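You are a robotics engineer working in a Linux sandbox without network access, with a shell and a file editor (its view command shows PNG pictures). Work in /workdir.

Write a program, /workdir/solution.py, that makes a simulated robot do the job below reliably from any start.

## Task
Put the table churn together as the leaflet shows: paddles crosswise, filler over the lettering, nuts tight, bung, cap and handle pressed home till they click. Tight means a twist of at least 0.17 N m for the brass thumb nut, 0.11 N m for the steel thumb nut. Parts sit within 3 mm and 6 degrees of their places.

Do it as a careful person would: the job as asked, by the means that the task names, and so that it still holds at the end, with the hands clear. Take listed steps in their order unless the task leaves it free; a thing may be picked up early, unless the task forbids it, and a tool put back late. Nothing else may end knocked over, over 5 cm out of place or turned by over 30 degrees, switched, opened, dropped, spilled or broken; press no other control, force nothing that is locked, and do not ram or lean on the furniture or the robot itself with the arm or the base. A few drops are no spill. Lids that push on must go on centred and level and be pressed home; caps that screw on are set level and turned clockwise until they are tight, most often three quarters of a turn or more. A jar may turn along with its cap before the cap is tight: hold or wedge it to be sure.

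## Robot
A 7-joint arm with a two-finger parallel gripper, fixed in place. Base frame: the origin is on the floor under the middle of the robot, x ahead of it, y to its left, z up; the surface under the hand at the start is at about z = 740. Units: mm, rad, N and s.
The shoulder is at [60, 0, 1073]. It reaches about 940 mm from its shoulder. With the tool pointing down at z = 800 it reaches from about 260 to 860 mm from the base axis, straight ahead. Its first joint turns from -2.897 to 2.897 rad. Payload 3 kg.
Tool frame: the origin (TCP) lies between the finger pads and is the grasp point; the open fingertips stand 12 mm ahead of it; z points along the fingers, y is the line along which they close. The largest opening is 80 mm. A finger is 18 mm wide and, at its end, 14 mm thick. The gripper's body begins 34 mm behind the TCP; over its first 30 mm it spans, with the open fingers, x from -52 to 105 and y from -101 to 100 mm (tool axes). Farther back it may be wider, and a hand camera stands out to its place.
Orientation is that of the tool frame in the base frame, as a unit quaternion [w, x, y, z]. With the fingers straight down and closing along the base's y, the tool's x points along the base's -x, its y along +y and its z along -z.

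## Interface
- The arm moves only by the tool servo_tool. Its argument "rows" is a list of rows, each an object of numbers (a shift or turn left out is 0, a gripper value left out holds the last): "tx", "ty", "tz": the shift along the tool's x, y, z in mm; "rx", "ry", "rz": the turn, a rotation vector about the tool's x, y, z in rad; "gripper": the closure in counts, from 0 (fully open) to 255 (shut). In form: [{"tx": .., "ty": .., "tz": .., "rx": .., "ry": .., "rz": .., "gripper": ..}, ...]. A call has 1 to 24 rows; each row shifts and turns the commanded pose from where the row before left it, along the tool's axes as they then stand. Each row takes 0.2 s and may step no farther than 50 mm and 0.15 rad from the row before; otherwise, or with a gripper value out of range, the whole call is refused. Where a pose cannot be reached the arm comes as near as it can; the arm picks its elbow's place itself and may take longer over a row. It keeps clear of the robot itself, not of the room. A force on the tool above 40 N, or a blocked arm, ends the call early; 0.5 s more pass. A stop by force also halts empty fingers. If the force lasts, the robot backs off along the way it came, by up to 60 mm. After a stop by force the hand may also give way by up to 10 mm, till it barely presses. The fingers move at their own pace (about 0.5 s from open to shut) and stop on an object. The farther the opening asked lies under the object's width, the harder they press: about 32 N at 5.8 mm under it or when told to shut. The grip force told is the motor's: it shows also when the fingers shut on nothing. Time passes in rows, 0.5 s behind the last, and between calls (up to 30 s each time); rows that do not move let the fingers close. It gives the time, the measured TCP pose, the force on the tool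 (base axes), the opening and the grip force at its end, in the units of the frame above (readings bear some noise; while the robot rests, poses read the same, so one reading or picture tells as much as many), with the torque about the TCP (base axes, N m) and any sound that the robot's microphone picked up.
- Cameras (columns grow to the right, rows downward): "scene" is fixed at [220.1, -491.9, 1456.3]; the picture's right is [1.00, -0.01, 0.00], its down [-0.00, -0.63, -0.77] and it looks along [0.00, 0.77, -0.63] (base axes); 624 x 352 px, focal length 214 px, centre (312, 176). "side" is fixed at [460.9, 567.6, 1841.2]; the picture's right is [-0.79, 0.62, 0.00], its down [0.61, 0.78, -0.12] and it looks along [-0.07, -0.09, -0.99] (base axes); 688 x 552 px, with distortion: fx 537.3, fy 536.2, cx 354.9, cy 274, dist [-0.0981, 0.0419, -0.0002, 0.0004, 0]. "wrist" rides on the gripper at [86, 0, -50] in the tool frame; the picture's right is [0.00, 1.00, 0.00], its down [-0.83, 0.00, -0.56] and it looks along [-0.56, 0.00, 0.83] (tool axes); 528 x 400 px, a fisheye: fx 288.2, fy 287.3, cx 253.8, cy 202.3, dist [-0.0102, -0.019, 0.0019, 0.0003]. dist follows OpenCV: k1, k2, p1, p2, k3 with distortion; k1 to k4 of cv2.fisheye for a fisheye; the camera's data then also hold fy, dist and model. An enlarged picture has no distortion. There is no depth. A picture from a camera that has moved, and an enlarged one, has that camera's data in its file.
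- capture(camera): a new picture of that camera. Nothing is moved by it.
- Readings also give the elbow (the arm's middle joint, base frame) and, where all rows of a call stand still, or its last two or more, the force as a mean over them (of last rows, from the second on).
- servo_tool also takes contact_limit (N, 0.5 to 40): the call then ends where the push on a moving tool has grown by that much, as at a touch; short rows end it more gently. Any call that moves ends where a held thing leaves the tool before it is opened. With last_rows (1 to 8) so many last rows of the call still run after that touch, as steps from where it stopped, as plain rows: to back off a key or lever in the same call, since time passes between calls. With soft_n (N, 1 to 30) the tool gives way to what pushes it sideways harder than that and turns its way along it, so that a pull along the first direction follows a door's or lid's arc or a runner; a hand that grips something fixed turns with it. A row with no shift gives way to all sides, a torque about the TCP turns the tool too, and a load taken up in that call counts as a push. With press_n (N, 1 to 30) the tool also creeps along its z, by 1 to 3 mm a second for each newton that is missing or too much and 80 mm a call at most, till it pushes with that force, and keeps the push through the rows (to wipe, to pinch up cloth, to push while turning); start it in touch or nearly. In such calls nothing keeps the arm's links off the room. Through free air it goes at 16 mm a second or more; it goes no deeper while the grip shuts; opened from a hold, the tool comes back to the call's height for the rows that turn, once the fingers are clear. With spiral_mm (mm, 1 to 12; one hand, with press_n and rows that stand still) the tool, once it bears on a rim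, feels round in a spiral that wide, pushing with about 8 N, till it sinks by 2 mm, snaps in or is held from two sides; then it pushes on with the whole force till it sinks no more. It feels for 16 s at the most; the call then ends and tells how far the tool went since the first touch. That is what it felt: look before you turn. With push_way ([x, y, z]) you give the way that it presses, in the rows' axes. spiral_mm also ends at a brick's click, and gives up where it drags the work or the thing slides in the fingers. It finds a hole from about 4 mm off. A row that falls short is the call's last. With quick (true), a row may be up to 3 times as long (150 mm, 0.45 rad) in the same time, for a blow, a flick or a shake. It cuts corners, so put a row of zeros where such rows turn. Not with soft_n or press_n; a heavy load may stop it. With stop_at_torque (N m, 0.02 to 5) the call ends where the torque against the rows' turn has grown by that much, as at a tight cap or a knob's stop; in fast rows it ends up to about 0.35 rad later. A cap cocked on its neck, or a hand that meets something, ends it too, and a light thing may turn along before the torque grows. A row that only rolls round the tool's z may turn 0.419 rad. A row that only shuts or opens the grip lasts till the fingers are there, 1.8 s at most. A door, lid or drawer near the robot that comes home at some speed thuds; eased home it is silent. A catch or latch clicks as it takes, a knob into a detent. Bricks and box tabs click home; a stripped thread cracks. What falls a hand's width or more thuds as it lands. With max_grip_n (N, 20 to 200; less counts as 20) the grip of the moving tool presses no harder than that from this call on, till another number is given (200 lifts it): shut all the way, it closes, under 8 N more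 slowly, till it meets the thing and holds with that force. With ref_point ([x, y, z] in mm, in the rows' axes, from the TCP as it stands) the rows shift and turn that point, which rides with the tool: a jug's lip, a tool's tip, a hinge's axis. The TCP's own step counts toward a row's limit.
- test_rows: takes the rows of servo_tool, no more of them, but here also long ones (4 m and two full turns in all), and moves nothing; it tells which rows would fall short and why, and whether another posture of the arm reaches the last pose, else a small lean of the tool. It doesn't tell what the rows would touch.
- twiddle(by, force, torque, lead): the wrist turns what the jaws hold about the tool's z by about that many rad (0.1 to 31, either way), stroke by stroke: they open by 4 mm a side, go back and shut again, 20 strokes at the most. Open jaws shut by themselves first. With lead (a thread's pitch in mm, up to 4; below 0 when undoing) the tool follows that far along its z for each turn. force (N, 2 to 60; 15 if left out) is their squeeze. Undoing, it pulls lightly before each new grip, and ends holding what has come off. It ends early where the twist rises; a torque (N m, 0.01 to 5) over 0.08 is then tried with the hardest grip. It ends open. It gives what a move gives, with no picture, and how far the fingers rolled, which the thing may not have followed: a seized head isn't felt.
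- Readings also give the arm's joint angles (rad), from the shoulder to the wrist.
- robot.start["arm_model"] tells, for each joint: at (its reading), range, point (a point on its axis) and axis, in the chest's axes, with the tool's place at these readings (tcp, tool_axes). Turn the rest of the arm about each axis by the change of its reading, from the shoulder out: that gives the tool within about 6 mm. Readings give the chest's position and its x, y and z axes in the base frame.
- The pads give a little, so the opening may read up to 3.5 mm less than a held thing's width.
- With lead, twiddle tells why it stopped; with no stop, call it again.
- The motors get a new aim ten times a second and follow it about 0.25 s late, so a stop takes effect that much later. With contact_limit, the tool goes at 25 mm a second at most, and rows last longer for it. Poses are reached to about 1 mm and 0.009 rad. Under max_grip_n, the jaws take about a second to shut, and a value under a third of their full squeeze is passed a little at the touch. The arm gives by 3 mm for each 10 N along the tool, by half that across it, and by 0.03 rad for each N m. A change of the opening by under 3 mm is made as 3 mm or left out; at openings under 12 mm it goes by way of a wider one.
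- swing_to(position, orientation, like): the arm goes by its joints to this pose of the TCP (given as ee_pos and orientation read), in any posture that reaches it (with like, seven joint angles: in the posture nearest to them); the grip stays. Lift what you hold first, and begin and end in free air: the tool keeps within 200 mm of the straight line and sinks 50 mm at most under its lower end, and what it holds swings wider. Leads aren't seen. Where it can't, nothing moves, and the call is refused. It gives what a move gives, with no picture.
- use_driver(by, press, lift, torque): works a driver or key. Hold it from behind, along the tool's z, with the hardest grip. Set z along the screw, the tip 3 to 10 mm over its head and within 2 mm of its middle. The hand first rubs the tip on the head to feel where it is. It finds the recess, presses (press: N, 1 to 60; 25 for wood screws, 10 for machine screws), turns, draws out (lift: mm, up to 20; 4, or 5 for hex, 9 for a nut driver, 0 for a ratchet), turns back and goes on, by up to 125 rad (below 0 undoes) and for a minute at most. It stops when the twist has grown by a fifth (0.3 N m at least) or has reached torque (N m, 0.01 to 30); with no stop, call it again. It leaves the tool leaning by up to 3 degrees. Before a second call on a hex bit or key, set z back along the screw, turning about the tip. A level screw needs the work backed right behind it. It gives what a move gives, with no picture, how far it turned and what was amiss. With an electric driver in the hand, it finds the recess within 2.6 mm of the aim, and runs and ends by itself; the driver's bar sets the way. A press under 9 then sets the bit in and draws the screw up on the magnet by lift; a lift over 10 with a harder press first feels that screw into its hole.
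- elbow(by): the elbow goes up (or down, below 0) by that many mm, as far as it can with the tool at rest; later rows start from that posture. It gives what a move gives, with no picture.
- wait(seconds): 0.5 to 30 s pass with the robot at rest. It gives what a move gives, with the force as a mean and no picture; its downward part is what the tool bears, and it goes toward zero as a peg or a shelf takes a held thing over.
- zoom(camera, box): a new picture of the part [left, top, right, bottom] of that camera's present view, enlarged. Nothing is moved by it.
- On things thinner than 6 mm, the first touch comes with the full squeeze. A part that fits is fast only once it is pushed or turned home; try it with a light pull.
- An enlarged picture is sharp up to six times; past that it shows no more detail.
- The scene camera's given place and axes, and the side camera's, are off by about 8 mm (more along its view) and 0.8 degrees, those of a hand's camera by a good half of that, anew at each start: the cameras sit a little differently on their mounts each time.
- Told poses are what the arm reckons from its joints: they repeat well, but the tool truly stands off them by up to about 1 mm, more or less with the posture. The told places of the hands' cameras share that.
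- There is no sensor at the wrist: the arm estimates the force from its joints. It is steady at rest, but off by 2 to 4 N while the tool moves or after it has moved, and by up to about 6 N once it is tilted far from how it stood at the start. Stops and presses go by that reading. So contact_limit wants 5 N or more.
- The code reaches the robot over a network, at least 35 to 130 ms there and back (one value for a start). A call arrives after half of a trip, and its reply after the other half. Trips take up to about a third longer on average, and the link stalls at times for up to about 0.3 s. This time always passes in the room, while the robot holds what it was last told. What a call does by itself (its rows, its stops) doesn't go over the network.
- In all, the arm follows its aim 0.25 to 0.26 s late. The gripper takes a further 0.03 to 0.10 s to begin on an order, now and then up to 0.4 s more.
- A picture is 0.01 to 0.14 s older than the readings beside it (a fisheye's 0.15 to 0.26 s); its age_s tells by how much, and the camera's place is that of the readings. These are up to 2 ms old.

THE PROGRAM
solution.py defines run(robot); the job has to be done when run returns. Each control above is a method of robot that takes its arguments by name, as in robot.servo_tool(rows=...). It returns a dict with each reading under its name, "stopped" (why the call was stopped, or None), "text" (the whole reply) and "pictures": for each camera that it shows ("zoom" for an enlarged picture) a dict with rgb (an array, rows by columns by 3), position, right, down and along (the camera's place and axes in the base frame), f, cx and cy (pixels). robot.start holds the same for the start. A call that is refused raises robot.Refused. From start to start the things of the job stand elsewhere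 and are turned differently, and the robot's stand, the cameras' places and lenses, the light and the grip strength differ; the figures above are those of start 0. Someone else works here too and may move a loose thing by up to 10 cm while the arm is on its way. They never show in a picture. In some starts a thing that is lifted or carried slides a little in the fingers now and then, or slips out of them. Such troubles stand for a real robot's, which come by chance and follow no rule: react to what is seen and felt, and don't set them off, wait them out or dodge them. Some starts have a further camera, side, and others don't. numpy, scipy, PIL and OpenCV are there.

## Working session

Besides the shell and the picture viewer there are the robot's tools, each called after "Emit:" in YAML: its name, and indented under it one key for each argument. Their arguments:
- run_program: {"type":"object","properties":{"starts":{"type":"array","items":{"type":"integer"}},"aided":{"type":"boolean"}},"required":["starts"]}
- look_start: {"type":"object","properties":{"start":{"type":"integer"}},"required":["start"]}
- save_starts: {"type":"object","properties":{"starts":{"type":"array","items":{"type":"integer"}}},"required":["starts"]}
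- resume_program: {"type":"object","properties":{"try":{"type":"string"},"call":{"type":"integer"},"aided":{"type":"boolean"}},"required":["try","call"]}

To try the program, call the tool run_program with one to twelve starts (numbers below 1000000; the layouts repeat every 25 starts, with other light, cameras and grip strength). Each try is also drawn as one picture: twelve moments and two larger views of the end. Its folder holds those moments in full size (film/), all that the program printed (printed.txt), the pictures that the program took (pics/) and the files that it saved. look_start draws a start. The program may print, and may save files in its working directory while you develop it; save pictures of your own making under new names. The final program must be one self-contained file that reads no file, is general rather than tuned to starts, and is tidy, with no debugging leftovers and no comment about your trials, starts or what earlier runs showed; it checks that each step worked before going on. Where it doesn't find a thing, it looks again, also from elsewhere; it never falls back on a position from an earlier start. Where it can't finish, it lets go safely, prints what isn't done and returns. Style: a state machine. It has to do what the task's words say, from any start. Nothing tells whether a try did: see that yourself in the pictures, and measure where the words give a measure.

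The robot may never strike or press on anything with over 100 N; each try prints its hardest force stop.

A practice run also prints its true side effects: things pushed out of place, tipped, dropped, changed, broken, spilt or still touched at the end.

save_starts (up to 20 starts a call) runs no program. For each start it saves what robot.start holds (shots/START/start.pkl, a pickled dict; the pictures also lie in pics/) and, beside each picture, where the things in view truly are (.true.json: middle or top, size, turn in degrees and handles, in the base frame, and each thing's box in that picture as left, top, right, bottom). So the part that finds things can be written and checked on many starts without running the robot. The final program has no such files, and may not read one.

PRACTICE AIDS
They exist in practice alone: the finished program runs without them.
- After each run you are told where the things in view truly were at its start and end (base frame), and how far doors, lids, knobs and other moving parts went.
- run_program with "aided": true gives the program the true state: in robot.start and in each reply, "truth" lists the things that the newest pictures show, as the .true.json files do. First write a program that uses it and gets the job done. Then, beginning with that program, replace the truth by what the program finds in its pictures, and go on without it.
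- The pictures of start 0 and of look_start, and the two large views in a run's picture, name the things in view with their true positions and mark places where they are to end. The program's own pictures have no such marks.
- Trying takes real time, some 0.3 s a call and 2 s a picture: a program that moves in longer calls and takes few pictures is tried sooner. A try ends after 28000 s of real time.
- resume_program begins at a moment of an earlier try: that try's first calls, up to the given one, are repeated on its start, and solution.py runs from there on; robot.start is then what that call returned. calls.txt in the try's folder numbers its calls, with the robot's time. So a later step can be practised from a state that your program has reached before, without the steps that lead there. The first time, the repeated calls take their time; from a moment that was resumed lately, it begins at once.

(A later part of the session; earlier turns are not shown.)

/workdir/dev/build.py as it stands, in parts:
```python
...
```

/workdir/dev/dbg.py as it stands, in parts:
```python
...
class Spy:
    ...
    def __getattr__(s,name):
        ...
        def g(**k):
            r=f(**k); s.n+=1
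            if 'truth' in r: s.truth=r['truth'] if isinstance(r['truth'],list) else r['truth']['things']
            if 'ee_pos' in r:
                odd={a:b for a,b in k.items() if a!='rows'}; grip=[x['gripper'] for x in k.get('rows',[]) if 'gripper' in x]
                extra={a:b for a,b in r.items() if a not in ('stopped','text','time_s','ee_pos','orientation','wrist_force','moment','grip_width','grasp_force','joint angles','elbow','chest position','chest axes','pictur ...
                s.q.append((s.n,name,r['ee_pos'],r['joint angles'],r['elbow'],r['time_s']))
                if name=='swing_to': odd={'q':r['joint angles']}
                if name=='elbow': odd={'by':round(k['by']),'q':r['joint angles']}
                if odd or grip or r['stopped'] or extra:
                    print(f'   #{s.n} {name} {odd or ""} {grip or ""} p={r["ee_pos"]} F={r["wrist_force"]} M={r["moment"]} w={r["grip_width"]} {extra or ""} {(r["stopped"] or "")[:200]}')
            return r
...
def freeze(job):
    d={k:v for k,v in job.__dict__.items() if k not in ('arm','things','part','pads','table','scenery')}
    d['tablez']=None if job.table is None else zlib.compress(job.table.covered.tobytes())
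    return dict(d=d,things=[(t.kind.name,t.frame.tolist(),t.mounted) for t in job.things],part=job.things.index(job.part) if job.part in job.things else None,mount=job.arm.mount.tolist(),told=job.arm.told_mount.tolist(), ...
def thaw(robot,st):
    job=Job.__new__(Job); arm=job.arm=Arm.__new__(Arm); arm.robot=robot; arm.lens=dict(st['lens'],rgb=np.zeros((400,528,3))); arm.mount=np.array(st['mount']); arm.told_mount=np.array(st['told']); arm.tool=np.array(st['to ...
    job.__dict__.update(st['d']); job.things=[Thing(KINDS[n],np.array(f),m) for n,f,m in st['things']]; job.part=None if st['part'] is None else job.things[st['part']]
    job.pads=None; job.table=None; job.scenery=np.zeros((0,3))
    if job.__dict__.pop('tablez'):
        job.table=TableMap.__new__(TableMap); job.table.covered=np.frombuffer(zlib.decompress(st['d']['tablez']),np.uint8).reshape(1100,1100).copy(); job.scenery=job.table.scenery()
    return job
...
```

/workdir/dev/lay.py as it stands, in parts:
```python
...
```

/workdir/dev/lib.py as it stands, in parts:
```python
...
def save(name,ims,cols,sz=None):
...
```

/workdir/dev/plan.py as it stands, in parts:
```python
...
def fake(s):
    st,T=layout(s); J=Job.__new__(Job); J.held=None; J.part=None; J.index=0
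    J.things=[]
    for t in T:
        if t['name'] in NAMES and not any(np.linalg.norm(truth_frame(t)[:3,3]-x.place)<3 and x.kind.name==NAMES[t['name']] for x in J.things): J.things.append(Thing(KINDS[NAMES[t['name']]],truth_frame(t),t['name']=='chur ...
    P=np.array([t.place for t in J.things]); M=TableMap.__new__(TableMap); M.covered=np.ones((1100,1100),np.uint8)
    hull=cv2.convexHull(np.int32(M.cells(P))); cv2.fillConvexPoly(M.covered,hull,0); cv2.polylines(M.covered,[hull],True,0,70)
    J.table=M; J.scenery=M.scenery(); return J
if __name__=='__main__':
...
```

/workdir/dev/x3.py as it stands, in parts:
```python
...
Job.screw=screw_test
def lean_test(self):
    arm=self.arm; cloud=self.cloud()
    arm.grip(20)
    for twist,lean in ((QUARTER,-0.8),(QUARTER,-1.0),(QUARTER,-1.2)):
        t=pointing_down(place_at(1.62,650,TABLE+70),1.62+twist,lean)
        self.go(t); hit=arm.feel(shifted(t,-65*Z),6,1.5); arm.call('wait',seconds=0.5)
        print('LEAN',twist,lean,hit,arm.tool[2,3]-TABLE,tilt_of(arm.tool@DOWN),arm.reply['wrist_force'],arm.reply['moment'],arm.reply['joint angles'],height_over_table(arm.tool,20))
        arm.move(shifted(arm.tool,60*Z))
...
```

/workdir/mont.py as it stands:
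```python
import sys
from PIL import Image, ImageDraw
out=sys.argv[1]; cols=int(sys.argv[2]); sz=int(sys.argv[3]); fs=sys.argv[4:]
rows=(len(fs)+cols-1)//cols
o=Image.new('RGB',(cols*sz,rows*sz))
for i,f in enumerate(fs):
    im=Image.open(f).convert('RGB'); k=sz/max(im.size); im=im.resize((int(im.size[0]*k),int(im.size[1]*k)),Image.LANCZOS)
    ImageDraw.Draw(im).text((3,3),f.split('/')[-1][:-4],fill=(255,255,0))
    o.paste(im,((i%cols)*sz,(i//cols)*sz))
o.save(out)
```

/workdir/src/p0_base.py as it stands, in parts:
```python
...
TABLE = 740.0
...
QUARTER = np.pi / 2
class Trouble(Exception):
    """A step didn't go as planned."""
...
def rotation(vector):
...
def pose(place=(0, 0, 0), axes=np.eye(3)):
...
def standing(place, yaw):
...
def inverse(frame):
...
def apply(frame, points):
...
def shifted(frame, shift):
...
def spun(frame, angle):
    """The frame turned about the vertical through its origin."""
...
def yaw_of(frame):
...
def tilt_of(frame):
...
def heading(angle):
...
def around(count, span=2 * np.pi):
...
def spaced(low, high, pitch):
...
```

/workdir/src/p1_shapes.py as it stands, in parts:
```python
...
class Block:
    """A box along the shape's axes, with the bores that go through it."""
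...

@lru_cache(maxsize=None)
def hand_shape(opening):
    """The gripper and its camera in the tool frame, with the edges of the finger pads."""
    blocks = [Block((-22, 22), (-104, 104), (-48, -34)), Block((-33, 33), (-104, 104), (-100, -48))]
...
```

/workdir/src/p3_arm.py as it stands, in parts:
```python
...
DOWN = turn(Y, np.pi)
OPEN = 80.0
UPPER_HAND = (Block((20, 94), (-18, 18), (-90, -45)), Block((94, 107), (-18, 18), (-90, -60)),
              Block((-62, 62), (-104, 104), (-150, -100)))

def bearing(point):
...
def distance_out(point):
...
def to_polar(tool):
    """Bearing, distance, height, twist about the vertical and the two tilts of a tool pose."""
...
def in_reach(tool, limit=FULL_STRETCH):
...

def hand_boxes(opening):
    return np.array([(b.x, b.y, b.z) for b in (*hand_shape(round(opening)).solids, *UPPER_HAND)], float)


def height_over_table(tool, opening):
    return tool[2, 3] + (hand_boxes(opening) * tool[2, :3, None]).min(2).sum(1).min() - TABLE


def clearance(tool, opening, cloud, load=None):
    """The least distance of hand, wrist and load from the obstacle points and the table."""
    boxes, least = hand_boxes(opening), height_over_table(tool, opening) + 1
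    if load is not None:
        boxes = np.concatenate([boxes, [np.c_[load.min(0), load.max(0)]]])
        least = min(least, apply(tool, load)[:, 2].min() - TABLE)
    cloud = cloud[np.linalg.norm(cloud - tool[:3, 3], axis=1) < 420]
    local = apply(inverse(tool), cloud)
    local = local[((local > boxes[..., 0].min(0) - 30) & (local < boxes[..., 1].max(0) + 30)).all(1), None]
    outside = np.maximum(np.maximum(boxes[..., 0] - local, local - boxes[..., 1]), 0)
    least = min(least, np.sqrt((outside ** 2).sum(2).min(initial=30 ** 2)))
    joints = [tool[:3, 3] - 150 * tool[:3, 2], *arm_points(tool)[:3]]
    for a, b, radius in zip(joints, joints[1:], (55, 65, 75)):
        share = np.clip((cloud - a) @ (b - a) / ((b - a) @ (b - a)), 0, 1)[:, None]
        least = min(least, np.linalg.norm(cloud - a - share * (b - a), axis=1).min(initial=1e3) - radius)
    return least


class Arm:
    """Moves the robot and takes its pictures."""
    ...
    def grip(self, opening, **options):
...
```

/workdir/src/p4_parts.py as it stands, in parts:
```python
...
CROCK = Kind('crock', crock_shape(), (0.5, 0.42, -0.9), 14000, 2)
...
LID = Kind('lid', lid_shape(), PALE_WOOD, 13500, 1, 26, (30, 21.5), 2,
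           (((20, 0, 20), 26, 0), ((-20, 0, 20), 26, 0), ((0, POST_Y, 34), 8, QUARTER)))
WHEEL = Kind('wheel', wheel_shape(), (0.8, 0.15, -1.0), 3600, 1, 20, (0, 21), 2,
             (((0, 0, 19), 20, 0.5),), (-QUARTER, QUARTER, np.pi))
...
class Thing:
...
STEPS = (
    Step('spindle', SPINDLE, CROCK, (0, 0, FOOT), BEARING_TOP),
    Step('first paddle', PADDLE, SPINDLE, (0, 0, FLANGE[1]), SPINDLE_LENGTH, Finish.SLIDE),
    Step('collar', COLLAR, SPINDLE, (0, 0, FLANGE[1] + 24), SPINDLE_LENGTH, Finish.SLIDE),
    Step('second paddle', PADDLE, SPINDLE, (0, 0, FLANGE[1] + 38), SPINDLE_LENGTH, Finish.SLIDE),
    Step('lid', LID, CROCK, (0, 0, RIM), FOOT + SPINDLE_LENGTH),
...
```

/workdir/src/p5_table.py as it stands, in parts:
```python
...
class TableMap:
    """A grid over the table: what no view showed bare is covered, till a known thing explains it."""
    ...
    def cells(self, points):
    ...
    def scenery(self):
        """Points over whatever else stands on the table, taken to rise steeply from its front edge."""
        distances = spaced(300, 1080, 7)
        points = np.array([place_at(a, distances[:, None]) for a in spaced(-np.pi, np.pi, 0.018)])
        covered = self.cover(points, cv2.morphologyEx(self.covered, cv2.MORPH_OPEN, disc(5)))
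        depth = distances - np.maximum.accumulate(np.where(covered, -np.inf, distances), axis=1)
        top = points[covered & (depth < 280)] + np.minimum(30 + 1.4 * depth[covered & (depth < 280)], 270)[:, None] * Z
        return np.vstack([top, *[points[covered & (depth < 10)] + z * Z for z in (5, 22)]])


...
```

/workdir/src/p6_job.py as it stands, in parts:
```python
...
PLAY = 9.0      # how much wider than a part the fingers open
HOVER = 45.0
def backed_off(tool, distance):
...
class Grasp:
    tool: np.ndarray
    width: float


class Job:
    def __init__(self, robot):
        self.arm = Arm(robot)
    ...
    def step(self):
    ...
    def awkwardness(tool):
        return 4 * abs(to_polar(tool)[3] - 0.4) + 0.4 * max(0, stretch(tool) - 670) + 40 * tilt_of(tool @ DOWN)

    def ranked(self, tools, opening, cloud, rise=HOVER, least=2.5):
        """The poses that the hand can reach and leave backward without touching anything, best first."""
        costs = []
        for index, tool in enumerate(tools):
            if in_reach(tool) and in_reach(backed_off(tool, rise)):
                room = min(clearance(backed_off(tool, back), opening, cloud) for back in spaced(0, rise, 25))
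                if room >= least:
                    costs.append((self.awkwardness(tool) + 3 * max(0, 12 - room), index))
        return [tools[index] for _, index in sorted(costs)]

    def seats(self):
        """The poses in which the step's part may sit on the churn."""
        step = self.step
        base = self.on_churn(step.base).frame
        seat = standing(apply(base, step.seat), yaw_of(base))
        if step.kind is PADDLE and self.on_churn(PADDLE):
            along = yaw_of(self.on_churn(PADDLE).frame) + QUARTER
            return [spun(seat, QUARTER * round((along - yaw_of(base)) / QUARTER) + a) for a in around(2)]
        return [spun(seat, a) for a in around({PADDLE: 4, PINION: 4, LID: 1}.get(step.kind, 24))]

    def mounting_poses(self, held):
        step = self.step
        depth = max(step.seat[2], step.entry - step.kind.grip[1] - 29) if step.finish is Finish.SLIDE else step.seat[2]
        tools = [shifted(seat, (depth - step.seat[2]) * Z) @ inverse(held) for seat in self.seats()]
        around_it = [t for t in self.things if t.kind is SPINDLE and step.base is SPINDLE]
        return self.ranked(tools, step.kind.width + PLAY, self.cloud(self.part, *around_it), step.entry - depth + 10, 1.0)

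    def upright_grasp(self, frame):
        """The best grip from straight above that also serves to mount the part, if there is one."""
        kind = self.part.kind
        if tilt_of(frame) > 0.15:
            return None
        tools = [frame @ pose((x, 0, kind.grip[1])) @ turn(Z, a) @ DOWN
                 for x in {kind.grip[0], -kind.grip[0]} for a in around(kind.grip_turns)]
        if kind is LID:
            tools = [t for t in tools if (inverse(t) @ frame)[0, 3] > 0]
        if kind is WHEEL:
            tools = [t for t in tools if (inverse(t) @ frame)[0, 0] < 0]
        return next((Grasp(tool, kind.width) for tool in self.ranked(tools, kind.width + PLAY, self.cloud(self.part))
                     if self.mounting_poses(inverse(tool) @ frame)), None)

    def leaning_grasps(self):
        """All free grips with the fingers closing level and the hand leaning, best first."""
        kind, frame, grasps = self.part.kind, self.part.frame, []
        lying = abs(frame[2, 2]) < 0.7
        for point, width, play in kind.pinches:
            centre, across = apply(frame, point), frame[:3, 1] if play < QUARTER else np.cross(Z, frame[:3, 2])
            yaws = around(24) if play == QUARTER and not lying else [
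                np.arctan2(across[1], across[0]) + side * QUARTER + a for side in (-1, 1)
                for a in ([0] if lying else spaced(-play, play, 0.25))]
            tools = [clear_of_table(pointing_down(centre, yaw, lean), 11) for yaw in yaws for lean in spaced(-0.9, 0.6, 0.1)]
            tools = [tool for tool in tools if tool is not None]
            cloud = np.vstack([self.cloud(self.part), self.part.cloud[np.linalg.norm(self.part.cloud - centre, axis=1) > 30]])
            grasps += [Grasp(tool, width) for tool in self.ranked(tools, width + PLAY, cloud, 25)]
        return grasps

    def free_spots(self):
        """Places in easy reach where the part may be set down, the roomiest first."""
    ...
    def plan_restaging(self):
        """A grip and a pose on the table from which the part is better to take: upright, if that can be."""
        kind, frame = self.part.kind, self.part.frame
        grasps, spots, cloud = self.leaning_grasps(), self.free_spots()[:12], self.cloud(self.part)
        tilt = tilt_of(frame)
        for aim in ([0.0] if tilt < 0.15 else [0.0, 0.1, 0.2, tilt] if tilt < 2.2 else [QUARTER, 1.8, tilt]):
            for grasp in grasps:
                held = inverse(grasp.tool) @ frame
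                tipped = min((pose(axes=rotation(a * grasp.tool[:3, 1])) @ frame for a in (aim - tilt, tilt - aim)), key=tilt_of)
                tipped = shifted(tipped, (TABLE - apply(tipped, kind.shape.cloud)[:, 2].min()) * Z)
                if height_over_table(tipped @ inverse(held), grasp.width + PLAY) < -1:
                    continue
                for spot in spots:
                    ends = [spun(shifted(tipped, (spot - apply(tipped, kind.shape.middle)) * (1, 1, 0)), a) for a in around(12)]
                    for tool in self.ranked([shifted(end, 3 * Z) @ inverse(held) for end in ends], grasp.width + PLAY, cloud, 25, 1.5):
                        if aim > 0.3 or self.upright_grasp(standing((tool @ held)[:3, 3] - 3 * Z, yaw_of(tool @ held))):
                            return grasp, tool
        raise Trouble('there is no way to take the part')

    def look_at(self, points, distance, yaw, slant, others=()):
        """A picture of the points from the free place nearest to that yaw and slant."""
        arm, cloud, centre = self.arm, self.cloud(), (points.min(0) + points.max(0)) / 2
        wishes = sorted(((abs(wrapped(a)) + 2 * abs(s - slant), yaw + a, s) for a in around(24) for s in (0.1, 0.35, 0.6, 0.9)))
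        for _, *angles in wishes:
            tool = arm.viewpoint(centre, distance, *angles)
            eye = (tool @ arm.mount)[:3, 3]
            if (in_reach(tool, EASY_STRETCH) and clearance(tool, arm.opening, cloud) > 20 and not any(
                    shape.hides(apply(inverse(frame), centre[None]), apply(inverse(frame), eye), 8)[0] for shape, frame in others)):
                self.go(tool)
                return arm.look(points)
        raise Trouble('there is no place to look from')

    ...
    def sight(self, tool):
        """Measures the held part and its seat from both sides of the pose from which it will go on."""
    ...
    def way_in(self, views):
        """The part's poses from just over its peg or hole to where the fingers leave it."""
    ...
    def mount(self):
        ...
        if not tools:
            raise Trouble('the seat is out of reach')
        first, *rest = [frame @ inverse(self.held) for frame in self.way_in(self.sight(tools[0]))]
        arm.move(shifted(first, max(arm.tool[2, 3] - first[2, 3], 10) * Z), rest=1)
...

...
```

```bash
cd /workdir; python3 - <<'E'
p='src/p3_arm.py'; s=open(p).read()
s=s.replace("              Block((-62, 62), (-104, 104), (-150, -100)))","              Block((-52, -20), (-50, 50), (-100, -45)), Block((-62, 62), (-104, 104), (-150, -100)))")
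s=s.replace("def hand_boxes(opening):\n    return np.array([(b.x, b.y, b.z) for b in (*hand_shape(round(opening)).solids","@lru_cache(maxsize=None)\ndef hand_boxes(opening):\n    return np.array([(b.x, b.y, b.z) for b in (*hand_shape(opening).solids")
s=s.replace("(hand_boxes(opening) * tool","(hand_boxes(round(opening)) * tool").replace("boxes, least = hand_boxes(opening),","boxes, least = hand_boxes(round(opening)),")
open(p,'w').write(s)
p='src/p6_job.py'; s=open(p).read()
a=s.index("        for aim in ([0.0] if tilt"); b=s.index("    def look_at")
s=s[:a]+'''        for aim in ([0.0] if tilt < 0.15 else [0.0, 0.15, tilt] if tilt < 2.2 else [QUARTER, 1.8, tilt]):
            options = []
            for grasp in grasps:
                tipped = min((pose(axes=rotation(a * grasp.tool[:3, 1])) @ frame for a in (aim - tilt, tilt - aim)), key=tilt_of)
                tipped = shifted(tipped, (TABLE + 3 - apply(tipped, kind.shape.cloud)[:, 2].min()) * Z)
                tool = tipped @ inverse(frame) @ grasp.tool
                if height_over_table(tool, OPEN) > 1.5:
                    options.append((grasp.cost + 30 * tilt_of(tool @ DOWN) ** 2, grasp, tipped))
            for _, grasp, tipped in sorted(options, key=lambda option: option[0])[:4]:
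                held = inverse(grasp.tool) @ frame
                for spot in spots:
                    ends = [spun(shifted(tipped, (spot - apply(tipped, kind.shape.middle)) * (1, 1, 0)), a) for a in around(12)]
                    for end in self.ranked([end @ inverse(held) for end in ends], grasp.width, cloud, 25)[:4]:
                        if aim > 0.3 or self.upright_grasp(standing((end.tool @ held)[:3, 3] - 3 * Z, yaw_of(end.tool @ held))):
                            return grasp, end.tool
        raise Trouble('there is no way to take the part')

'''+s[b:]
a=s.index("    def ranked("); b=s.index("    def seats(")
s=s[:a]+'''    def ranked(self, tools, width, cloud, rise=HOVER, least=2.5):
        """The grasps that the hand can reach and leave backward without touching anything, best first."""
        grasps = []
        cloud = cloud[np.linalg.norm(cloud - tools[0][:3, 3], axis=1) < 480] if tools else cloud
        for tool in tools:
            if in_reach(tool) and in_reach(backed_off(tool, rise)):
                room = min(clearance(backed_off(tool, back), width + PLAY, cloud) for back in spaced(0, rise, 25))
                if room >= least:
                    grasps.append(Grasp(tool, width, self.awkwardness(tool) + 3 * max(0, 12 - room)))
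        return sorted(grasps, key=lambda grasp: grasp.cost)

'''+s[b:]
s=s.replace("    width: float\n\n\nclass Job","    width: float\n    cost: float\n\n\nclass Job")
s=s.replace("self.ranked(tools, step.kind.width + PLAY, self.cloud(self.part, *around_it)","self.ranked(tools, step.kind.width, self.cloud(self.part, *around_it)")
s=s.replace('''next((Grasp(tool, kind.width) for tool in self.ranked(tools, kind.width + PLAY, self.cloud(self.part))
                     if self.mounting_poses(inverse(tool) @ frame)), None)''','''next((grasp for grasp in self.ranked(tools, kind.width, self.cloud(self.part))
                     if self.mounting_poses(inverse(grasp.tool) @ frame)), None)''')
s=s.replace("grasps += [Grasp(tool, width) for tool in self.ranked(tools, width + PLAY, cloud, 25)]","grasps += self.ranked(tools, width, cloud, 25)")
s=s.replace("self.way_in(self.sight(tools[0]))","self.way_in(self.sight(tools[0].tool))")
s=s.replace("+ 40 * tilt_of(tool @ DOWN)","+ 30 * tilt_of(tool @ DOWN) ** 2")
open(p,'w').write(s)
p='src/p3_arm.py'; s=open(p).read()
s=s.replace("    boxes, least = hand_boxes(round(opening)), height_over_table(tool, opening) + 1\n","    boxes, least = hand_boxes(round(opening)), height_over_table(tool, opening) + 1 + 9 * (tilt_of(tool @ DOWN) < 0.1)\n") if False else s
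open(p,'w').write(s)
p='dev/dbg.py'; s=open(p).read()
s=s.replace("    d['tablez']=","    d['grasp']=job.grasp and (job.grasp.tool,job.grasp.width,job.grasp.cost)\n    d['tablez']=").replace("    job.pads=None;","    job.grasp=job.grasp and Grasp(*job.grasp)\n    job.pads=None;")
open(p,'w').write(s)
p='dev/plan.py'; s=open(p).read()
a=s.index("    hull=cv2"); b=s.index("    J.table=M")
s=s[:a]+'''    c=[t for t in J.things if t.kind is CROCK][0].place; n=heading(bearing(P.mean(0))); tn=np.cross(Z,n); d=(P-c)@n; u=(P-c)@tn
    quad=lambda d0,d1,u0,u1: np.int32(M.cells(np.array([c+a*n+b*tn for a,b in ((d0,u0),(d1,u0),(d1,u1),(d0,u1))])))
    cv2.fillConvexPoly(M.covered,quad(d.min()-60,d.max()+300,u.min()-150,u.max()+150),0)
    R=np.array([(t.cloud-c)@n for t in J.things],object); foot=max(r.max() for r,uu in zip(R,u) if abs(uu)<240)+25
    cv2.fillConvexPoly(M.covered,quad(foot,foot+400,-210,210),1)
'''+s[b:]
open(p,'w').write(s)
E
cd dev; grep -n "floor\|least" ../src/p3_arm.py; timeout 560 python3 plan.py
```

```text
105:    """The least distance of hand, wrist and load from the obstacle points and the table."""
106:    boxes, least = hand_boxes(round(opening)), height_over_table(tool, opening) + 1
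109:        least = min(least, apply(tool, load)[:, 2].min() - TABLE)
114:    least = min(least, np.sqrt((outside ** 2).sum(2).min(initial=30 ** 2)))
118:        least = min(least, np.linalg.norm(cloud - a - share * (b - a), axis=1).min(initial=1e3) - radius)
119:    return least
0 5s ['FAIL second paddle r=831 mountable=True', 'wheel r=532 w20 lean 0/0.4->0/-0.1 tilt 0.0 1s', 'FAIL handle r=788 mountable=True']
1 11s ['first paddle r=430 w24 lean 0/0.4->0/0.2 tilt 0.0 1s', 'lid r=830 w8 lean 23/-0.4->23/0.2 tilt 0.0 1s', 'second brass nut r=708 w22 lean -11/0.6->-11/0.6 tilt 0.0 4s', 'wheel r=705 w20 lean -11/0.6->-11/0.1 tilt 0.0 1s', 'handle r=545 w21 lean -46/-1.1->37/1.0 tilt 0.0 1s']
2 8s ['second paddle r=813 w24 lean 17/0.3->17/0.6 tilt 0.0 0s', 'lid r=840 w8 lean -40/3.1->-40/0.5 tilt 0.0 0s', 'FAIL cap r=770 mountable=True', 'handle r=674 w21 lean 0/2.3->0/0.7 tilt 1.4 0s', 'handle r=594 w21 lean 0/0.7->0/-0.3 tilt 1.4 0s', 'handle r=565 w21 lean -40/-0.3->43/0.8 tilt 0.0 1s']
3 4s ['second paddle r=800 w24 lean 6/0.9->6/0.3 tilt 0.0 0s', 'handle r=549 w21 lean 34/1.0->-49/0.5 tilt 0.0 1s']
4 9s ['collar r=551 w25.8 lean -17/0.4->-17/0.3 tilt 0.0 2s', 'cap r=752 w18 lean 6/-0.4->6/0.6 tilt 0.0 2s', 'handle r=563 w21 lean 29/1.5->-54/0.9 tilt 0.0 1s']
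5 7s ['lid r=840 w8 lean 17/0.4->17/0.6 tilt 0.0 1s', 'FAIL first brass nut r=794 mountable=True', 'second brass nut r=814 w22 lean 17/0.1->17/0.2 tilt 0.0 1s', 'handle r=622 w21 lean 29/2.7->-54/1.1 tilt 0.0 1s']
6 4s ['handle r=470 w21 lean -46/-0.3->37/0.7 tilt 0.0 1s']
7 6s ['cap r=805 w18 lean 17/-0.4->17/0.6 tilt 0.0 1s', 'FAIL steel nut r=739 mountable=True', 'handle r=438 w21 lean 17/0.3->-66/-1.2 tilt 0.0 1s']
8 55s ['second paddle r=846 w24 lean 23/0.1->23/0.3 tilt 0.0 0s', 'FAIL lid r=802 mountable=True', 'FAIL first brass nut r=585 mountable=False', 'handle r=612 w21 lean 29/3.0->-54/1.4 tilt 0.0 0s']
9 9s ['lid r=841 w8 lean 17/-0.1->17/-0.0 tilt 0.0 1s', 'wheel r=670 w20 lean 0/0.5->0/1.0 tilt 0.0 1s', 'steel nut r=436 w20.5 lean 11/0.3->11/0.6 tilt 0.0 2s', 'handle r=656 w21 lean 17/2.0->-66/0.9 tilt 0.0 1s']
10 6s ['second brass nut r=832 w22 lean 23/0.2->23/0.7 tilt 0.0 1s', 'FAIL steel nut r=801 mountable=True', 'handle r=544 w21 lean -46/-0.6->37/1.0 tilt 0.0 1s']
11 6s ['pinion r=785 w21 lean 11/0.1->11/0.5 tilt 0.0 2s', 'handle r=468 w21 lean 6/3.4->-69/-1.3 tilt 0.2 1s']
12 5s ['wheel r=563 w20 lean 0/0.6->0/0.0 tilt 0.0 1s', 'FAIL steel nut r=876 mountable=True', 'handle r=602 w21 lean -46/1.6->37/0.6 tilt 0.0 1s']
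13 16s ['collar r=677 w25.8 lean -17/1.7->-17/0.3 tilt 0.0 3s', 'FAIL second paddle r=794 mountable=True', 'FAIL second brass nut r=707 mountable=True', 'bung r=528 w29 lean 23/-0.2->23/0.3 tilt 0.0 5s', 'handle r=786 w21 lean 34/1.3->-49/0.7 tilt 0.0 0s']
14 6s ['lid r=779 w8 lean 23/0.2->23/0.4 tilt 0.0 1s', 'second brass nut r=829 w22 lean 23/0.0->23/0.4 tilt 0.0 1s', 'handle r=442 w21 lean 34/1.1->-49/-0.9 tilt 0.0 1s']
15 5s ['second paddle r=823 w24 lean 17/0.2->17/0.2 tilt 0.0 0s', 'lid r=862 w8 lean 23/0.1->23/0.3 tilt 0.0 1s', 'handle r=639 w21 lean 34/-0.7->-49/0.9 tilt 0.0 1s']
16 5s ['cap r=814 w18 lean 17/-0.0->17/0.5 tilt 0.0 1s', 'handle r=515 w21 lean 11/1.0->11/0.2 tilt 1.4 0s', 'handle r=572 w21 lean -40/0.2->43/0.7 tilt 0.0 1s']
17 11s ['second paddle r=675 w24 lean -23/0.3->-23/0.2 tilt 0.0 1s', 'lid r=843 w8 lean 34/0.1->34/0.5 tilt 0.0 0s', 'second brass nut r=815 w22 lean 17/0.1->17/-0.1 tilt 0.0 1s', 'pinion r=769 w21 lean 6/3.3->6/0.4 tilt 0.0 4s', 'handle r=646 w21 lean 23/3.4->-60/1.3 tilt 0.0 1s']
18 15s ['FAIL first paddle r=703 mountable=True', 'first brass nut r=758 w22 lean 6/0.2->6/0.3 tilt 0.0 2s', 'second brass nut r=819 w22 lean 23/0.3->23/0.2 tilt 0.0 1s', 'cap r=487 w18 lean 11/0.5->11/0.4 tilt 0.0 4s', 'wheel r=594 w20 lean 0/0.7->0/-0.0 tilt 0.0 1s', 'handle r=532 w21 lean 29/0.6->-54/-1.0 tilt 0.0 1s']
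19 4s ['handle r=528 w21 lean 23/0.2->-60/-1.3 tilt 0.0 1s']
20 6s ['FAIL wheel r=697 mountable=True', 'handle r=661 w21 lean -29/0.6->46/1.2 tilt 0.2 1s']
21 13s ['lid r=820 w8 lean 23/-0.2->23/0.4 tilt 0.0 0s', 'first brass nut r=550 w22 lean 6/-0.1->6/0.2 tilt 0.0 4s', 'FAIL pinion r=771 mountable=True', 'handle r=513 w21 lean 29/-0.4->29/0.2 tilt 1.4 0s', 'handle r=560 w21 lean 0/0.2->0/0.2 tilt 1.4 0s', 'handle r=560 w21 lean 0/0.2->-0/0.2 tilt 1.4 0s']
22 7s ['FAIL first paddle r=799 mountable=True', 'second paddle r=812 w24 lean 17/0.2->17/0.2 tilt 0.0 0s', 'lid r=804 w8 lean 11/-0.3->11/0.6 tilt 0.0 2s', 'pinion r=852 w21 lean 23/0.1->23/0.2 tilt 0.0 0s', 'handle r=667 w21 lean 17/3.1->-66/-1.1 tilt 0.0 1s']
23 5s ['wheel r=587 w20 lean 0/0.6->0/1.0 tilt 0.0 1s', 'handle r=770 w21 lean 34/-0.7->-49/0.9 tilt 0.0 1s']
24 5s ['second paddle r=699 w24 lean 0/0.6->0/0.3 tilt 0.0 1s', 'handle r=636 w21 lean 34/1.3->-49/0.7 tilt 0.0 1s']
```

```bash
cd /workdir/dev; sed -i 's/np.minimum(30 + 1.4 \* depth/np.minimum(10 + 1.4 * depth/; s/\*\[points\[covered & (depth < 10)\] + z \* Z for z in (5, 22)\]\])/points[covered \& (depth < 10)] + 5 * Z])/' ../src/p5_table.py; cat > real.py <<'E'
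from lib import *
import zlib
KINDS={k.name:k for k in list(globals().values()) if isinstance(k,Kind)}
def load(run,step=0,state='next_step',k=0):
    run=glob.glob(f'/workdir/runs/{run}*')[0]
    m=[m for m in pickle.load(open(run+'/log.pkl','rb'))['marks'] if (m['step'],m['state'])==(step,state)][k]; st=pickle.loads(m['blob'])
    J=Job.__new__(Job); J.__dict__.update(st['d']); J.things=[Thing(KINDS[n],np.array(f),m) for n,f,m in st['things']]; J.part=None if st['part'] is None else J.things[st['part']]
    arm=J.arm=Arm.__new__(Arm); arm.mount=np.array(st['mount']); arm.tool=np.array(st['tool']); arm.opening=st['opening']
    J.table=TableMap.__new__(TableMap); J.table.covered=np.frombuffer(zlib.decompress(st['d']['tablez']),np.uint8).reshape(1100,1100).copy(); J.scenery=J.table.scenery(); return J
def dry(J):
    out=[]
    for J.index,step in enumerate(STEPS):
        loose=[t for t in J.things if t.kind is step.kind and not t.mounted]
        if not loose: out.append(f'NO {step.name}'); break
        J.part=p=min(loose,key=lambda t:distance_out(t.place))
        for k in range(3):
            g=J.upright_grasp(p.frame)
            if g: break
            t=time.time()
            try: g,tool=J.plan_restaging()
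            except Trouble: out.append(f'FAIL {step.name} r={distance_out(p.place):.0f} grasps={len(J.leaning_grasps())} spots={len(J.free_spots())} mountable={bool(J.mounting_poses(DOWN@pose((-step.kind.grip[0],0,-step.kind.grip[1]))))}'); break
            F=tool@inverse(g.tool)@p.frame; ln=lambda t:np.degrees(np.arcsin(-t[2,0])).round()
            out.append(f'{step.name} r={distance_out(p.place):.0f} w{g.width} {ln(g.tool):.0f}/{to_polar(g.tool)[3]:.1f}>{ln(tool):.0f}/{to_polar(tool)[3]:.1f} t{tilt_of(F):.1f}')
            p.frame=shifted(F,-3*Z) if tilt_of(F)>.3 else standing((*F[:2,3],TABLE),yaw_of(F))
        p.frame=J.seats()[0]; p.mounted=True
    return out
def picture(J):
    im=np.dstack([255-120*J.table.covered]*3).astype(np.uint8); M=J.table
    for p in J.scenery: cv2.circle(im,tuple(np.int32(M.cells(p))),1,(int(p[2]-740)%256,0,0),-1)
    for t in J.things:
        for c in np.int32(M.cells(t.cloud)): im[c[1],c[0]]=(0,0,255)
    return im[::-1][:750,400:].copy()
if __name__=='__main__':
    ims=[]
    for r in sys.argv[1:]: J=load(r); ims.append(picture(J)); print(r,dry(J),flush=True)
    save('../pics/m.png',ims,min(len(ims),3))
E
python3 real.py 013
```

```text
013 ['second paddle r=831 w24 17/0.6>17/0.4 t0.0', 'wheel r=533 w20 0/0.5>-0/-0.1 t0.0', 'handle r=787 w21 29/-0.6>29/0.4 t1.5', 'handle r=563 w21 29/3.6>-55/-1.1 t0.0']
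```

View /workdir/pics/m.png

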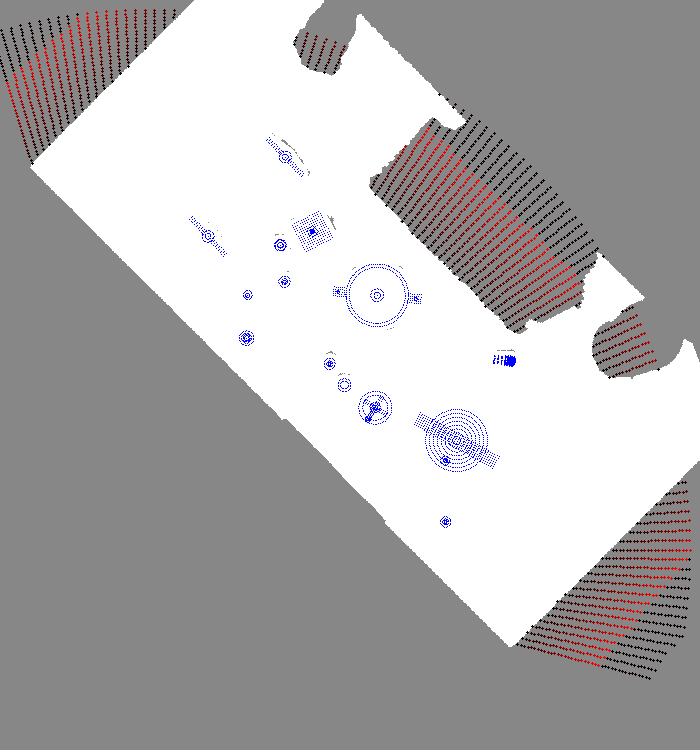

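```bash
cd /workdir; python3 - <<'E'
p='src/p6_job.py'; s=open(p).read()
s=s.replace('''        if kind is LID:
            tools = [t for t in tools if (inverse(t) @ frame)[0, 3] > 0]
        if kind is WHEEL:
            tools = [t for t in tools if (inverse(t) @ frame)[0, 0] < 0]
''','')
open(p,'w').write(s)
p='dev/x3.py'; s=open(p).read(); s=s[:s.index('def lean_test')]; open(p,'w').write(s)
p='dev/dbg.py'; s=open(p).read()
s=s.replace("""{extra or ""} {(r["stopped"] or "")[:200]}')""","""{extra or ""} {(r["stopped"] or "").replace("the force on the tool changed by as much as was asked; the commanded pose now lies on the row's line, as far along as the tool got","TOUCH")[:300]}')""")
s=s.replace("and 'mean' not in a}","and 'mean' not in a and not a.startswith('stopped') and not (name=='elbow' and a.startswith('out of'))}")
s=s.replace("if odd or grip or r['stopped'] or extra:","if (odd or grip or r['stopped'] or extra) and not (name=='elbow' or list(odd)==['contact_limit'] and not r['stopped'] and not extra):")
open(p,'w').write(s)
E
cd dev; python3 build.py dbg.py x3.py resume=013:0:next_step
```

```text
resume 013_start0 call 78
1660 lines
```

Emit:
resume_program:
  try: "013_start0"
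  call: 78
  aided: true

```text
start 0: the program ran to its end; ended at 316 s after 81 calls; force stops 0; side effects: none; picture: runs/015_start0/film.png
truly, at the start (base frame, mm): churn crock middle [515.0, 509.0, 804.0], turned 175.0 degrees; churn spindle middle [382.0, 635.0, 821.0], turned -47.0 degrees; churn paddle middle [330.0, 786.0, 752.0], turned -46.0 degrees; churn paddle middle [176.0, 628.0, 752.0], turned 133.0 degrees; paddle collar middle [449.0, 331.0, 747.0], turned 157.0 degrees; churn lid middle [674.0, 219.0, 767.0], turned 151.0 degrees; churn pinion middle [321.0, 610.0, 750.0], turned 135.0 degrees; crank wheel middle [510.0, 284.0, 760.0], turned -122.0 degrees; brass thumb nut middle [329.0, 537.0, 747.0], turned -165.0 degrees; brass thumb nut middle [419.0, 373.0, 747.0], turned 63.0 degrees; spindle cap middle [255.0, 510.0, 748.0], turned -86.0 degrees; steel thumb nut middle [651.0, 56.0, 746.0], turned -98.0 degrees; crank handle middle [770.0, 379.0, 750.0], turned 174.0 degrees; filler bung middle [253.0, 424.0, 752.0], turned -74.0 degrees
truly, at the end (base frame, mm): churn crock middle [515.0, 509.0, 804.0], turned 175.0 degrees; churn spindle middle [515.0, 509.0, 824.0], turned -110.0 degrees; churn paddle middle [153.0, 623.0, 752.0], turned -50.0 degrees; churn paddle middle [515.0, 509.0, 782.0], turned 70.0 degrees; churn lid middle [674.0, 219.0, 767.0], turned 151.0 degrees; churn pinion middle [321.0, 610.0, 750.0], turned 135.0 degrees; crank wheel middle [510.0, 284.0, 760.0], turned -122.0 degrees; brass thumb nut middle [329.0, 537.0, 747.0], turned -165.0 degrees; spindle cap middle [255.0, 510.0, 748.0], turned -86.0 degrees; steel thumb nut middle [651.0, 56.0, 746.0], turned -98.0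 degrees; filler bung middle [253.0, 424.0, 752.0], turned -74.0 degrees; spindle holder middle [385.0, 637.0, 749.0], turned -62.0 degrees
, 0.1, -2.2] M=[-0.11, 0.06, 0.1] w=33.1  
   fit#105 paddle 0.76 [175.5  627.3  739.51] yaw 132.7 tilt 0.0 (0.3s)
   #108 servo_tool  [255] p=[175.1, 626.7, 761.5] F=[0.0, -0.1, 0.1] M=[-0.04, -0.02, 0.16] w=22.6  
== mount [first paddle] call 109
   fit#114 paddle 0.72 [542.01 499.   915.86] yaw 70.0 tilt 0.3 (0.2s)
   held True [ -0.21  -0.26 -21.84] yaw 0.1 tilt 0.5 rot [ 0.002  0.001 -0.001] moved [ 0.47  0.64 -0.05]
   fit#112 crock 0.63 [514.67 509.4  739.65] yaw 174.7 tilt 0.2 (0.3s)
   fit#112 spindle 0.53 [514.6  509.65 748.2 ] yaw -20.3 tilt 0.3 (3.4s)
== secure [first paddle] call 123
   #124 servo_tool  [150] p=[513.9, 509.9, 869.4] F=[0.9, 1.3, 0.0] M=[-0.16, 0.03, 0.0] w=32.5  
== check [first paddle] call 125
== next_step [collar] call 125
== find [collar] call 125
== pick [collar] call 125
   #126 servo_tool  [144] p=[514.8, 509.1, 928.5] F=[0.2, -1.1, -3.5] M=[-0.02, 0.06, 0.06] w=35.4  
   fit#129 collar 0.67 [447.86 329.71 741.04] yaw -0.0 tilt 0.0 (0.2s)
   #132 servo_tool  [255] p=[448.3, 329.9, 756.8] F=[0.4, 0.5, 0.6] M=[-0.1, -0.03, 0.1] w=24.9  
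== mount [collar] call 133
   fit#138 collar 0.70 [542.98 498.57 916.9 ] yaw 9.7 tilt 1.8 (0.2s)
   held True [ -0.31  -0.08 -16.5 ] yaw -59.9 tilt 1.6 rot [-0.003  0.029  0.   ] moved [-0.05 -0.35  0.84]
   fit#136 crock 0.65 [514.49 509.05 739.64] yaw 174.7 tilt 0.1 (0.4s)
   fit#136 spindle 0.55 [514.5  508.97 748.11] yaw -20.4 tilt 0.1 (3.9s)
== secure [collar] call 145
   #146 servo_tool  [144] p=[515.2, 508.9, 870.7] F=[-2.1, 0.8, 0.0] M=[-0.14, -0.39, 0.18] w=34.8  
== check [collar] call 147
== next_step [second paddle] call 147
== find [second paddle] call 147
== restage [second paddle] call 147
   #148 servo_tool  [150] p=[515.2, 509.2, 930.5] F=[-0.8, 1.0, -2.5] M=[-0.31, -0.11, 0.03] w=31.9  
   fit#151 paddle 0.61 [329.83 785.1  739.86] yaw 133.6 tilt 0.0 (0.2s)
   #154 servo_tool  [255] p=[329.7, 784.1, 758.7] F=[1.4, 0.1, -0.8] M=[-0.06, 0.0, -0.03] w=22.6  
   fit#158 paddle 0.66 [136.95 611.33 776.23] yaw 134.3 tilt 0.5 (0.1s)
   held True [ -3.45   0.04 -19.1 ] yaw 29.1 tilt 16.5 rot [-0.003 -0.009 -0.012] moved [-0.93  0.53  1.05]
   #159 servo_tool   p=[137.7, 609.1, 796.7] F=[1.4, -0.6, -0.5] M=[0.07, 0.23, 0.17] w=0.0  stopped in row 5: the held thing left the tool; the commanded pose is now the measured one
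second paddle: a move was stopped: stopped in row 5: the held thing left the tool; the commanded pose is now the measured one
== recover [second paddle] call 159
```

```bash
cd /workdir; cut -c1-220 runs/015_start0/printed.txt | grep -v "^== \(check\|next_step\|find\)" | head -90
```

```text
== pick [spindle] call 78
   #79 servo_tool  [194] p=[543.4, 499.4, 965.2] F=[0.2, 1.3, -1.6] M=[-0.24, 0.11, 0.13] w=18.6  
   fit#83 spindle 0.59 [384.68 637.64 744.15] yaw 41.9 tilt 3.2 (3.7s)
   #86 servo_tool  [255] p=[378.5, 634.4, 872.0] F=[0.1, 0.6, 0.4] M=[-0.11, 0.1, 0.06] w=9.9  
== mount [spindle] call 87
   fit#92 spindle 0.60 [542.6  498.52 879.24] yaw -19.8 tilt 0.3 (0.2s)
   held True [ 1.7000e-01  4.0000e-02 -1.2756e+02] yaw -89.4 tilt 0.4 rot [-0.001 -0.005 -0.011] moved [ 0.09 -0.28 -0.37]
   fit#90 crock 0.60 [514.83 509.51 739.31] yaw 174.7 tilt 0.2 (0.4s)
== secure [spindle] call 98
   #100 servo_tool  [194] p=[515.7, 510.7, 875.0] F=[0.3, 1.5, 1.2] M=[-0.16, 0.17, 0.12] w=19.1  
== pick [first paddle] call 101
   #102 servo_tool  [150] p=[515.0, 509.8, 930.9] F=[-0.9, 0.1, -2.2] M=[-0.11, 0.06, 0.1] w=33.1  
   fit#105 paddle 0.76 [175.5  627.3  739.51] yaw 132.7 tilt 0.0 (0.3s)
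   #108 servo_tool  [255] p=[175.1, 626.7, 761.5] F=[0.0, -0.1, 0.1] M=[-0.04, -0.02, 0.16] w=22.6  
== mount [first paddle] call 109
   fit#114 paddle 0.72 [542.01 499.   915.86] yaw 70.0 tilt 0.3 (0.2s)
   held True [ -0.21  -0.26 -21.84] yaw 0.1 tilt 0.5 rot [ 0.002  0.001 -0.001] moved [ 0.47  0.64 -0.05]
   fit#112 crock 0.63 [514.67 509.4  739.65] yaw 174.7 tilt 0.2 (0.3s)
   fit#112 spindle 0.53 [514.6  509.65 748.2 ] yaw -20.3 tilt 0.3 (3.4s)
== secure [first paddle] call 123
   #124 servo_tool  [150] p=[513.9, 509.9, 869.4] F=[0.9, 1.3, 0.0] M=[-0.16, 0.03, 0.0] w=32.5  
== pick [collar] call 125
   #126 servo_tool  [144] p=[514.8, 509.1, 928.5] F=[0.2, -1.1, -3.5] M=[-0.02, 0.06, 0.06] w=35.4  
   fit#129 collar 0.67 [447.86 329.71 741.04] yaw -0.0 tilt 0.0 (0.2s)
   #132 servo_tool  [255] p=[448.3, 329.9, 756.8] F=[0.4, 0.5, 0.6] M=[-0.1, -0.03, 0.1] w=24.9  
== mount [collar] call 133
   fit#138 collar 0.70 [542.98 498.57 916.9 ] yaw 9.7 tilt 1.8 (0.2s)
   held True [ -0.31  -0.08 -16.5 ] yaw -59.9 tilt 1.6 rot [-0.003  0.029  0.   ] moved [-0.05 -0.35  0.84]
   fit#136 crock 0.65 [514.49 509.05 739.64] yaw 174.7 tilt 0.1 (0.4s)
   fit#136 spindle 0.55 [514.5  508.97 748.11] yaw -20.4 tilt 0.1 (3.9s)
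== secure [collar] call 145
   #146 servo_tool  [144] p=[515.2, 508.9, 870.7] F=[-2.1, 0.8, 0.0] M=[-0.14, -0.39, 0.18] w=34.8  
== restage [second paddle] call 147
   #148 servo_tool  [150] p=[515.2, 509.2, 930.5] F=[-0.8, 1.0, -2.5] M=[-0.31, -0.11, 0.03] w=31.9  
   fit#151 paddle 0.61 [329.83 785.1  739.86] yaw 133.6 tilt 0.0 (0.2s)
   #154 servo_tool  [255] p=[329.7, 784.1, 758.7] F=[1.4, 0.1, -0.8] M=[-0.06, 0.0, -0.03] w=22.6  
   fit#158 paddle 0.66 [136.95 611.33 776.23] yaw 134.3 tilt 0.5 (0.1s)
   held True [ -3.45   0.04 -19.1 ] yaw 29.1 tilt 16.5 rot [-0.003 -0.009 -0.012] moved [-0.93  0.53  1.05]
   #159 servo_tool   p=[137.7, 609.1, 796.7] F=[1.4, -0.6, -0.5] M=[0.07, 0.23, 0.17] w=0.0  stopped in row 5: the held thing left the tool; the commanded pose is now the measured one
second paddle: a move was stopped: stopped in row 5: the held thing left the tool; the commanded pose is now the measured one
== recover [second paddle] call 159
```

```bash
cd /workdir; ls runs/015_start0 runs/015_start0/film | tr '\n' ' '; tail -8 runs/015_start0/calls.txt; python3 mont.py pics/m.png 3 600 runs/015_start0/f0151_paddle.jpg runs/015_start0/f0158_paddle.jpg $(ls runs/015_start0/film/* | tail -1)
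```

```text
runs/015_start0: calls.txt f0083_spindle.jpg f0090_crock.jpg f0092_spindle.jpg f0093_crock.jpg f0105_paddle.jpg f0112_crock.jpg f0112_spindle.jpg f0114_paddle.jpg f0115_crock.jpg f0115_spindle.jpg f0129_collar.jpg f0136_crock.jpg f0136_spindle.jpg f0138_collar.jpg f0139_crock.jpg f0139_spindle.jpg f0151_paddle.jpg f0158_paddle.jpg film film.png log.pkl pics printed.txt solution.py  runs/015_start0/film: 00_149s.png 01_157s.png 02_176s.png 03_186s.png 04_198s.png 05_209s.png 06_235s.png 07_248s.png 08_262s.png 09_278s.png 10_310s.png 11_316s.png 152 303.8 s servo_tool
153 306.2 s servo_tool
154 307.4 s servo_tool
155 309.6 s servo_tool
156 311.2 s servo_tool
157 314.2 s servo_tool
158 314.3 s zoom
159 315.7 s servo_tool
```

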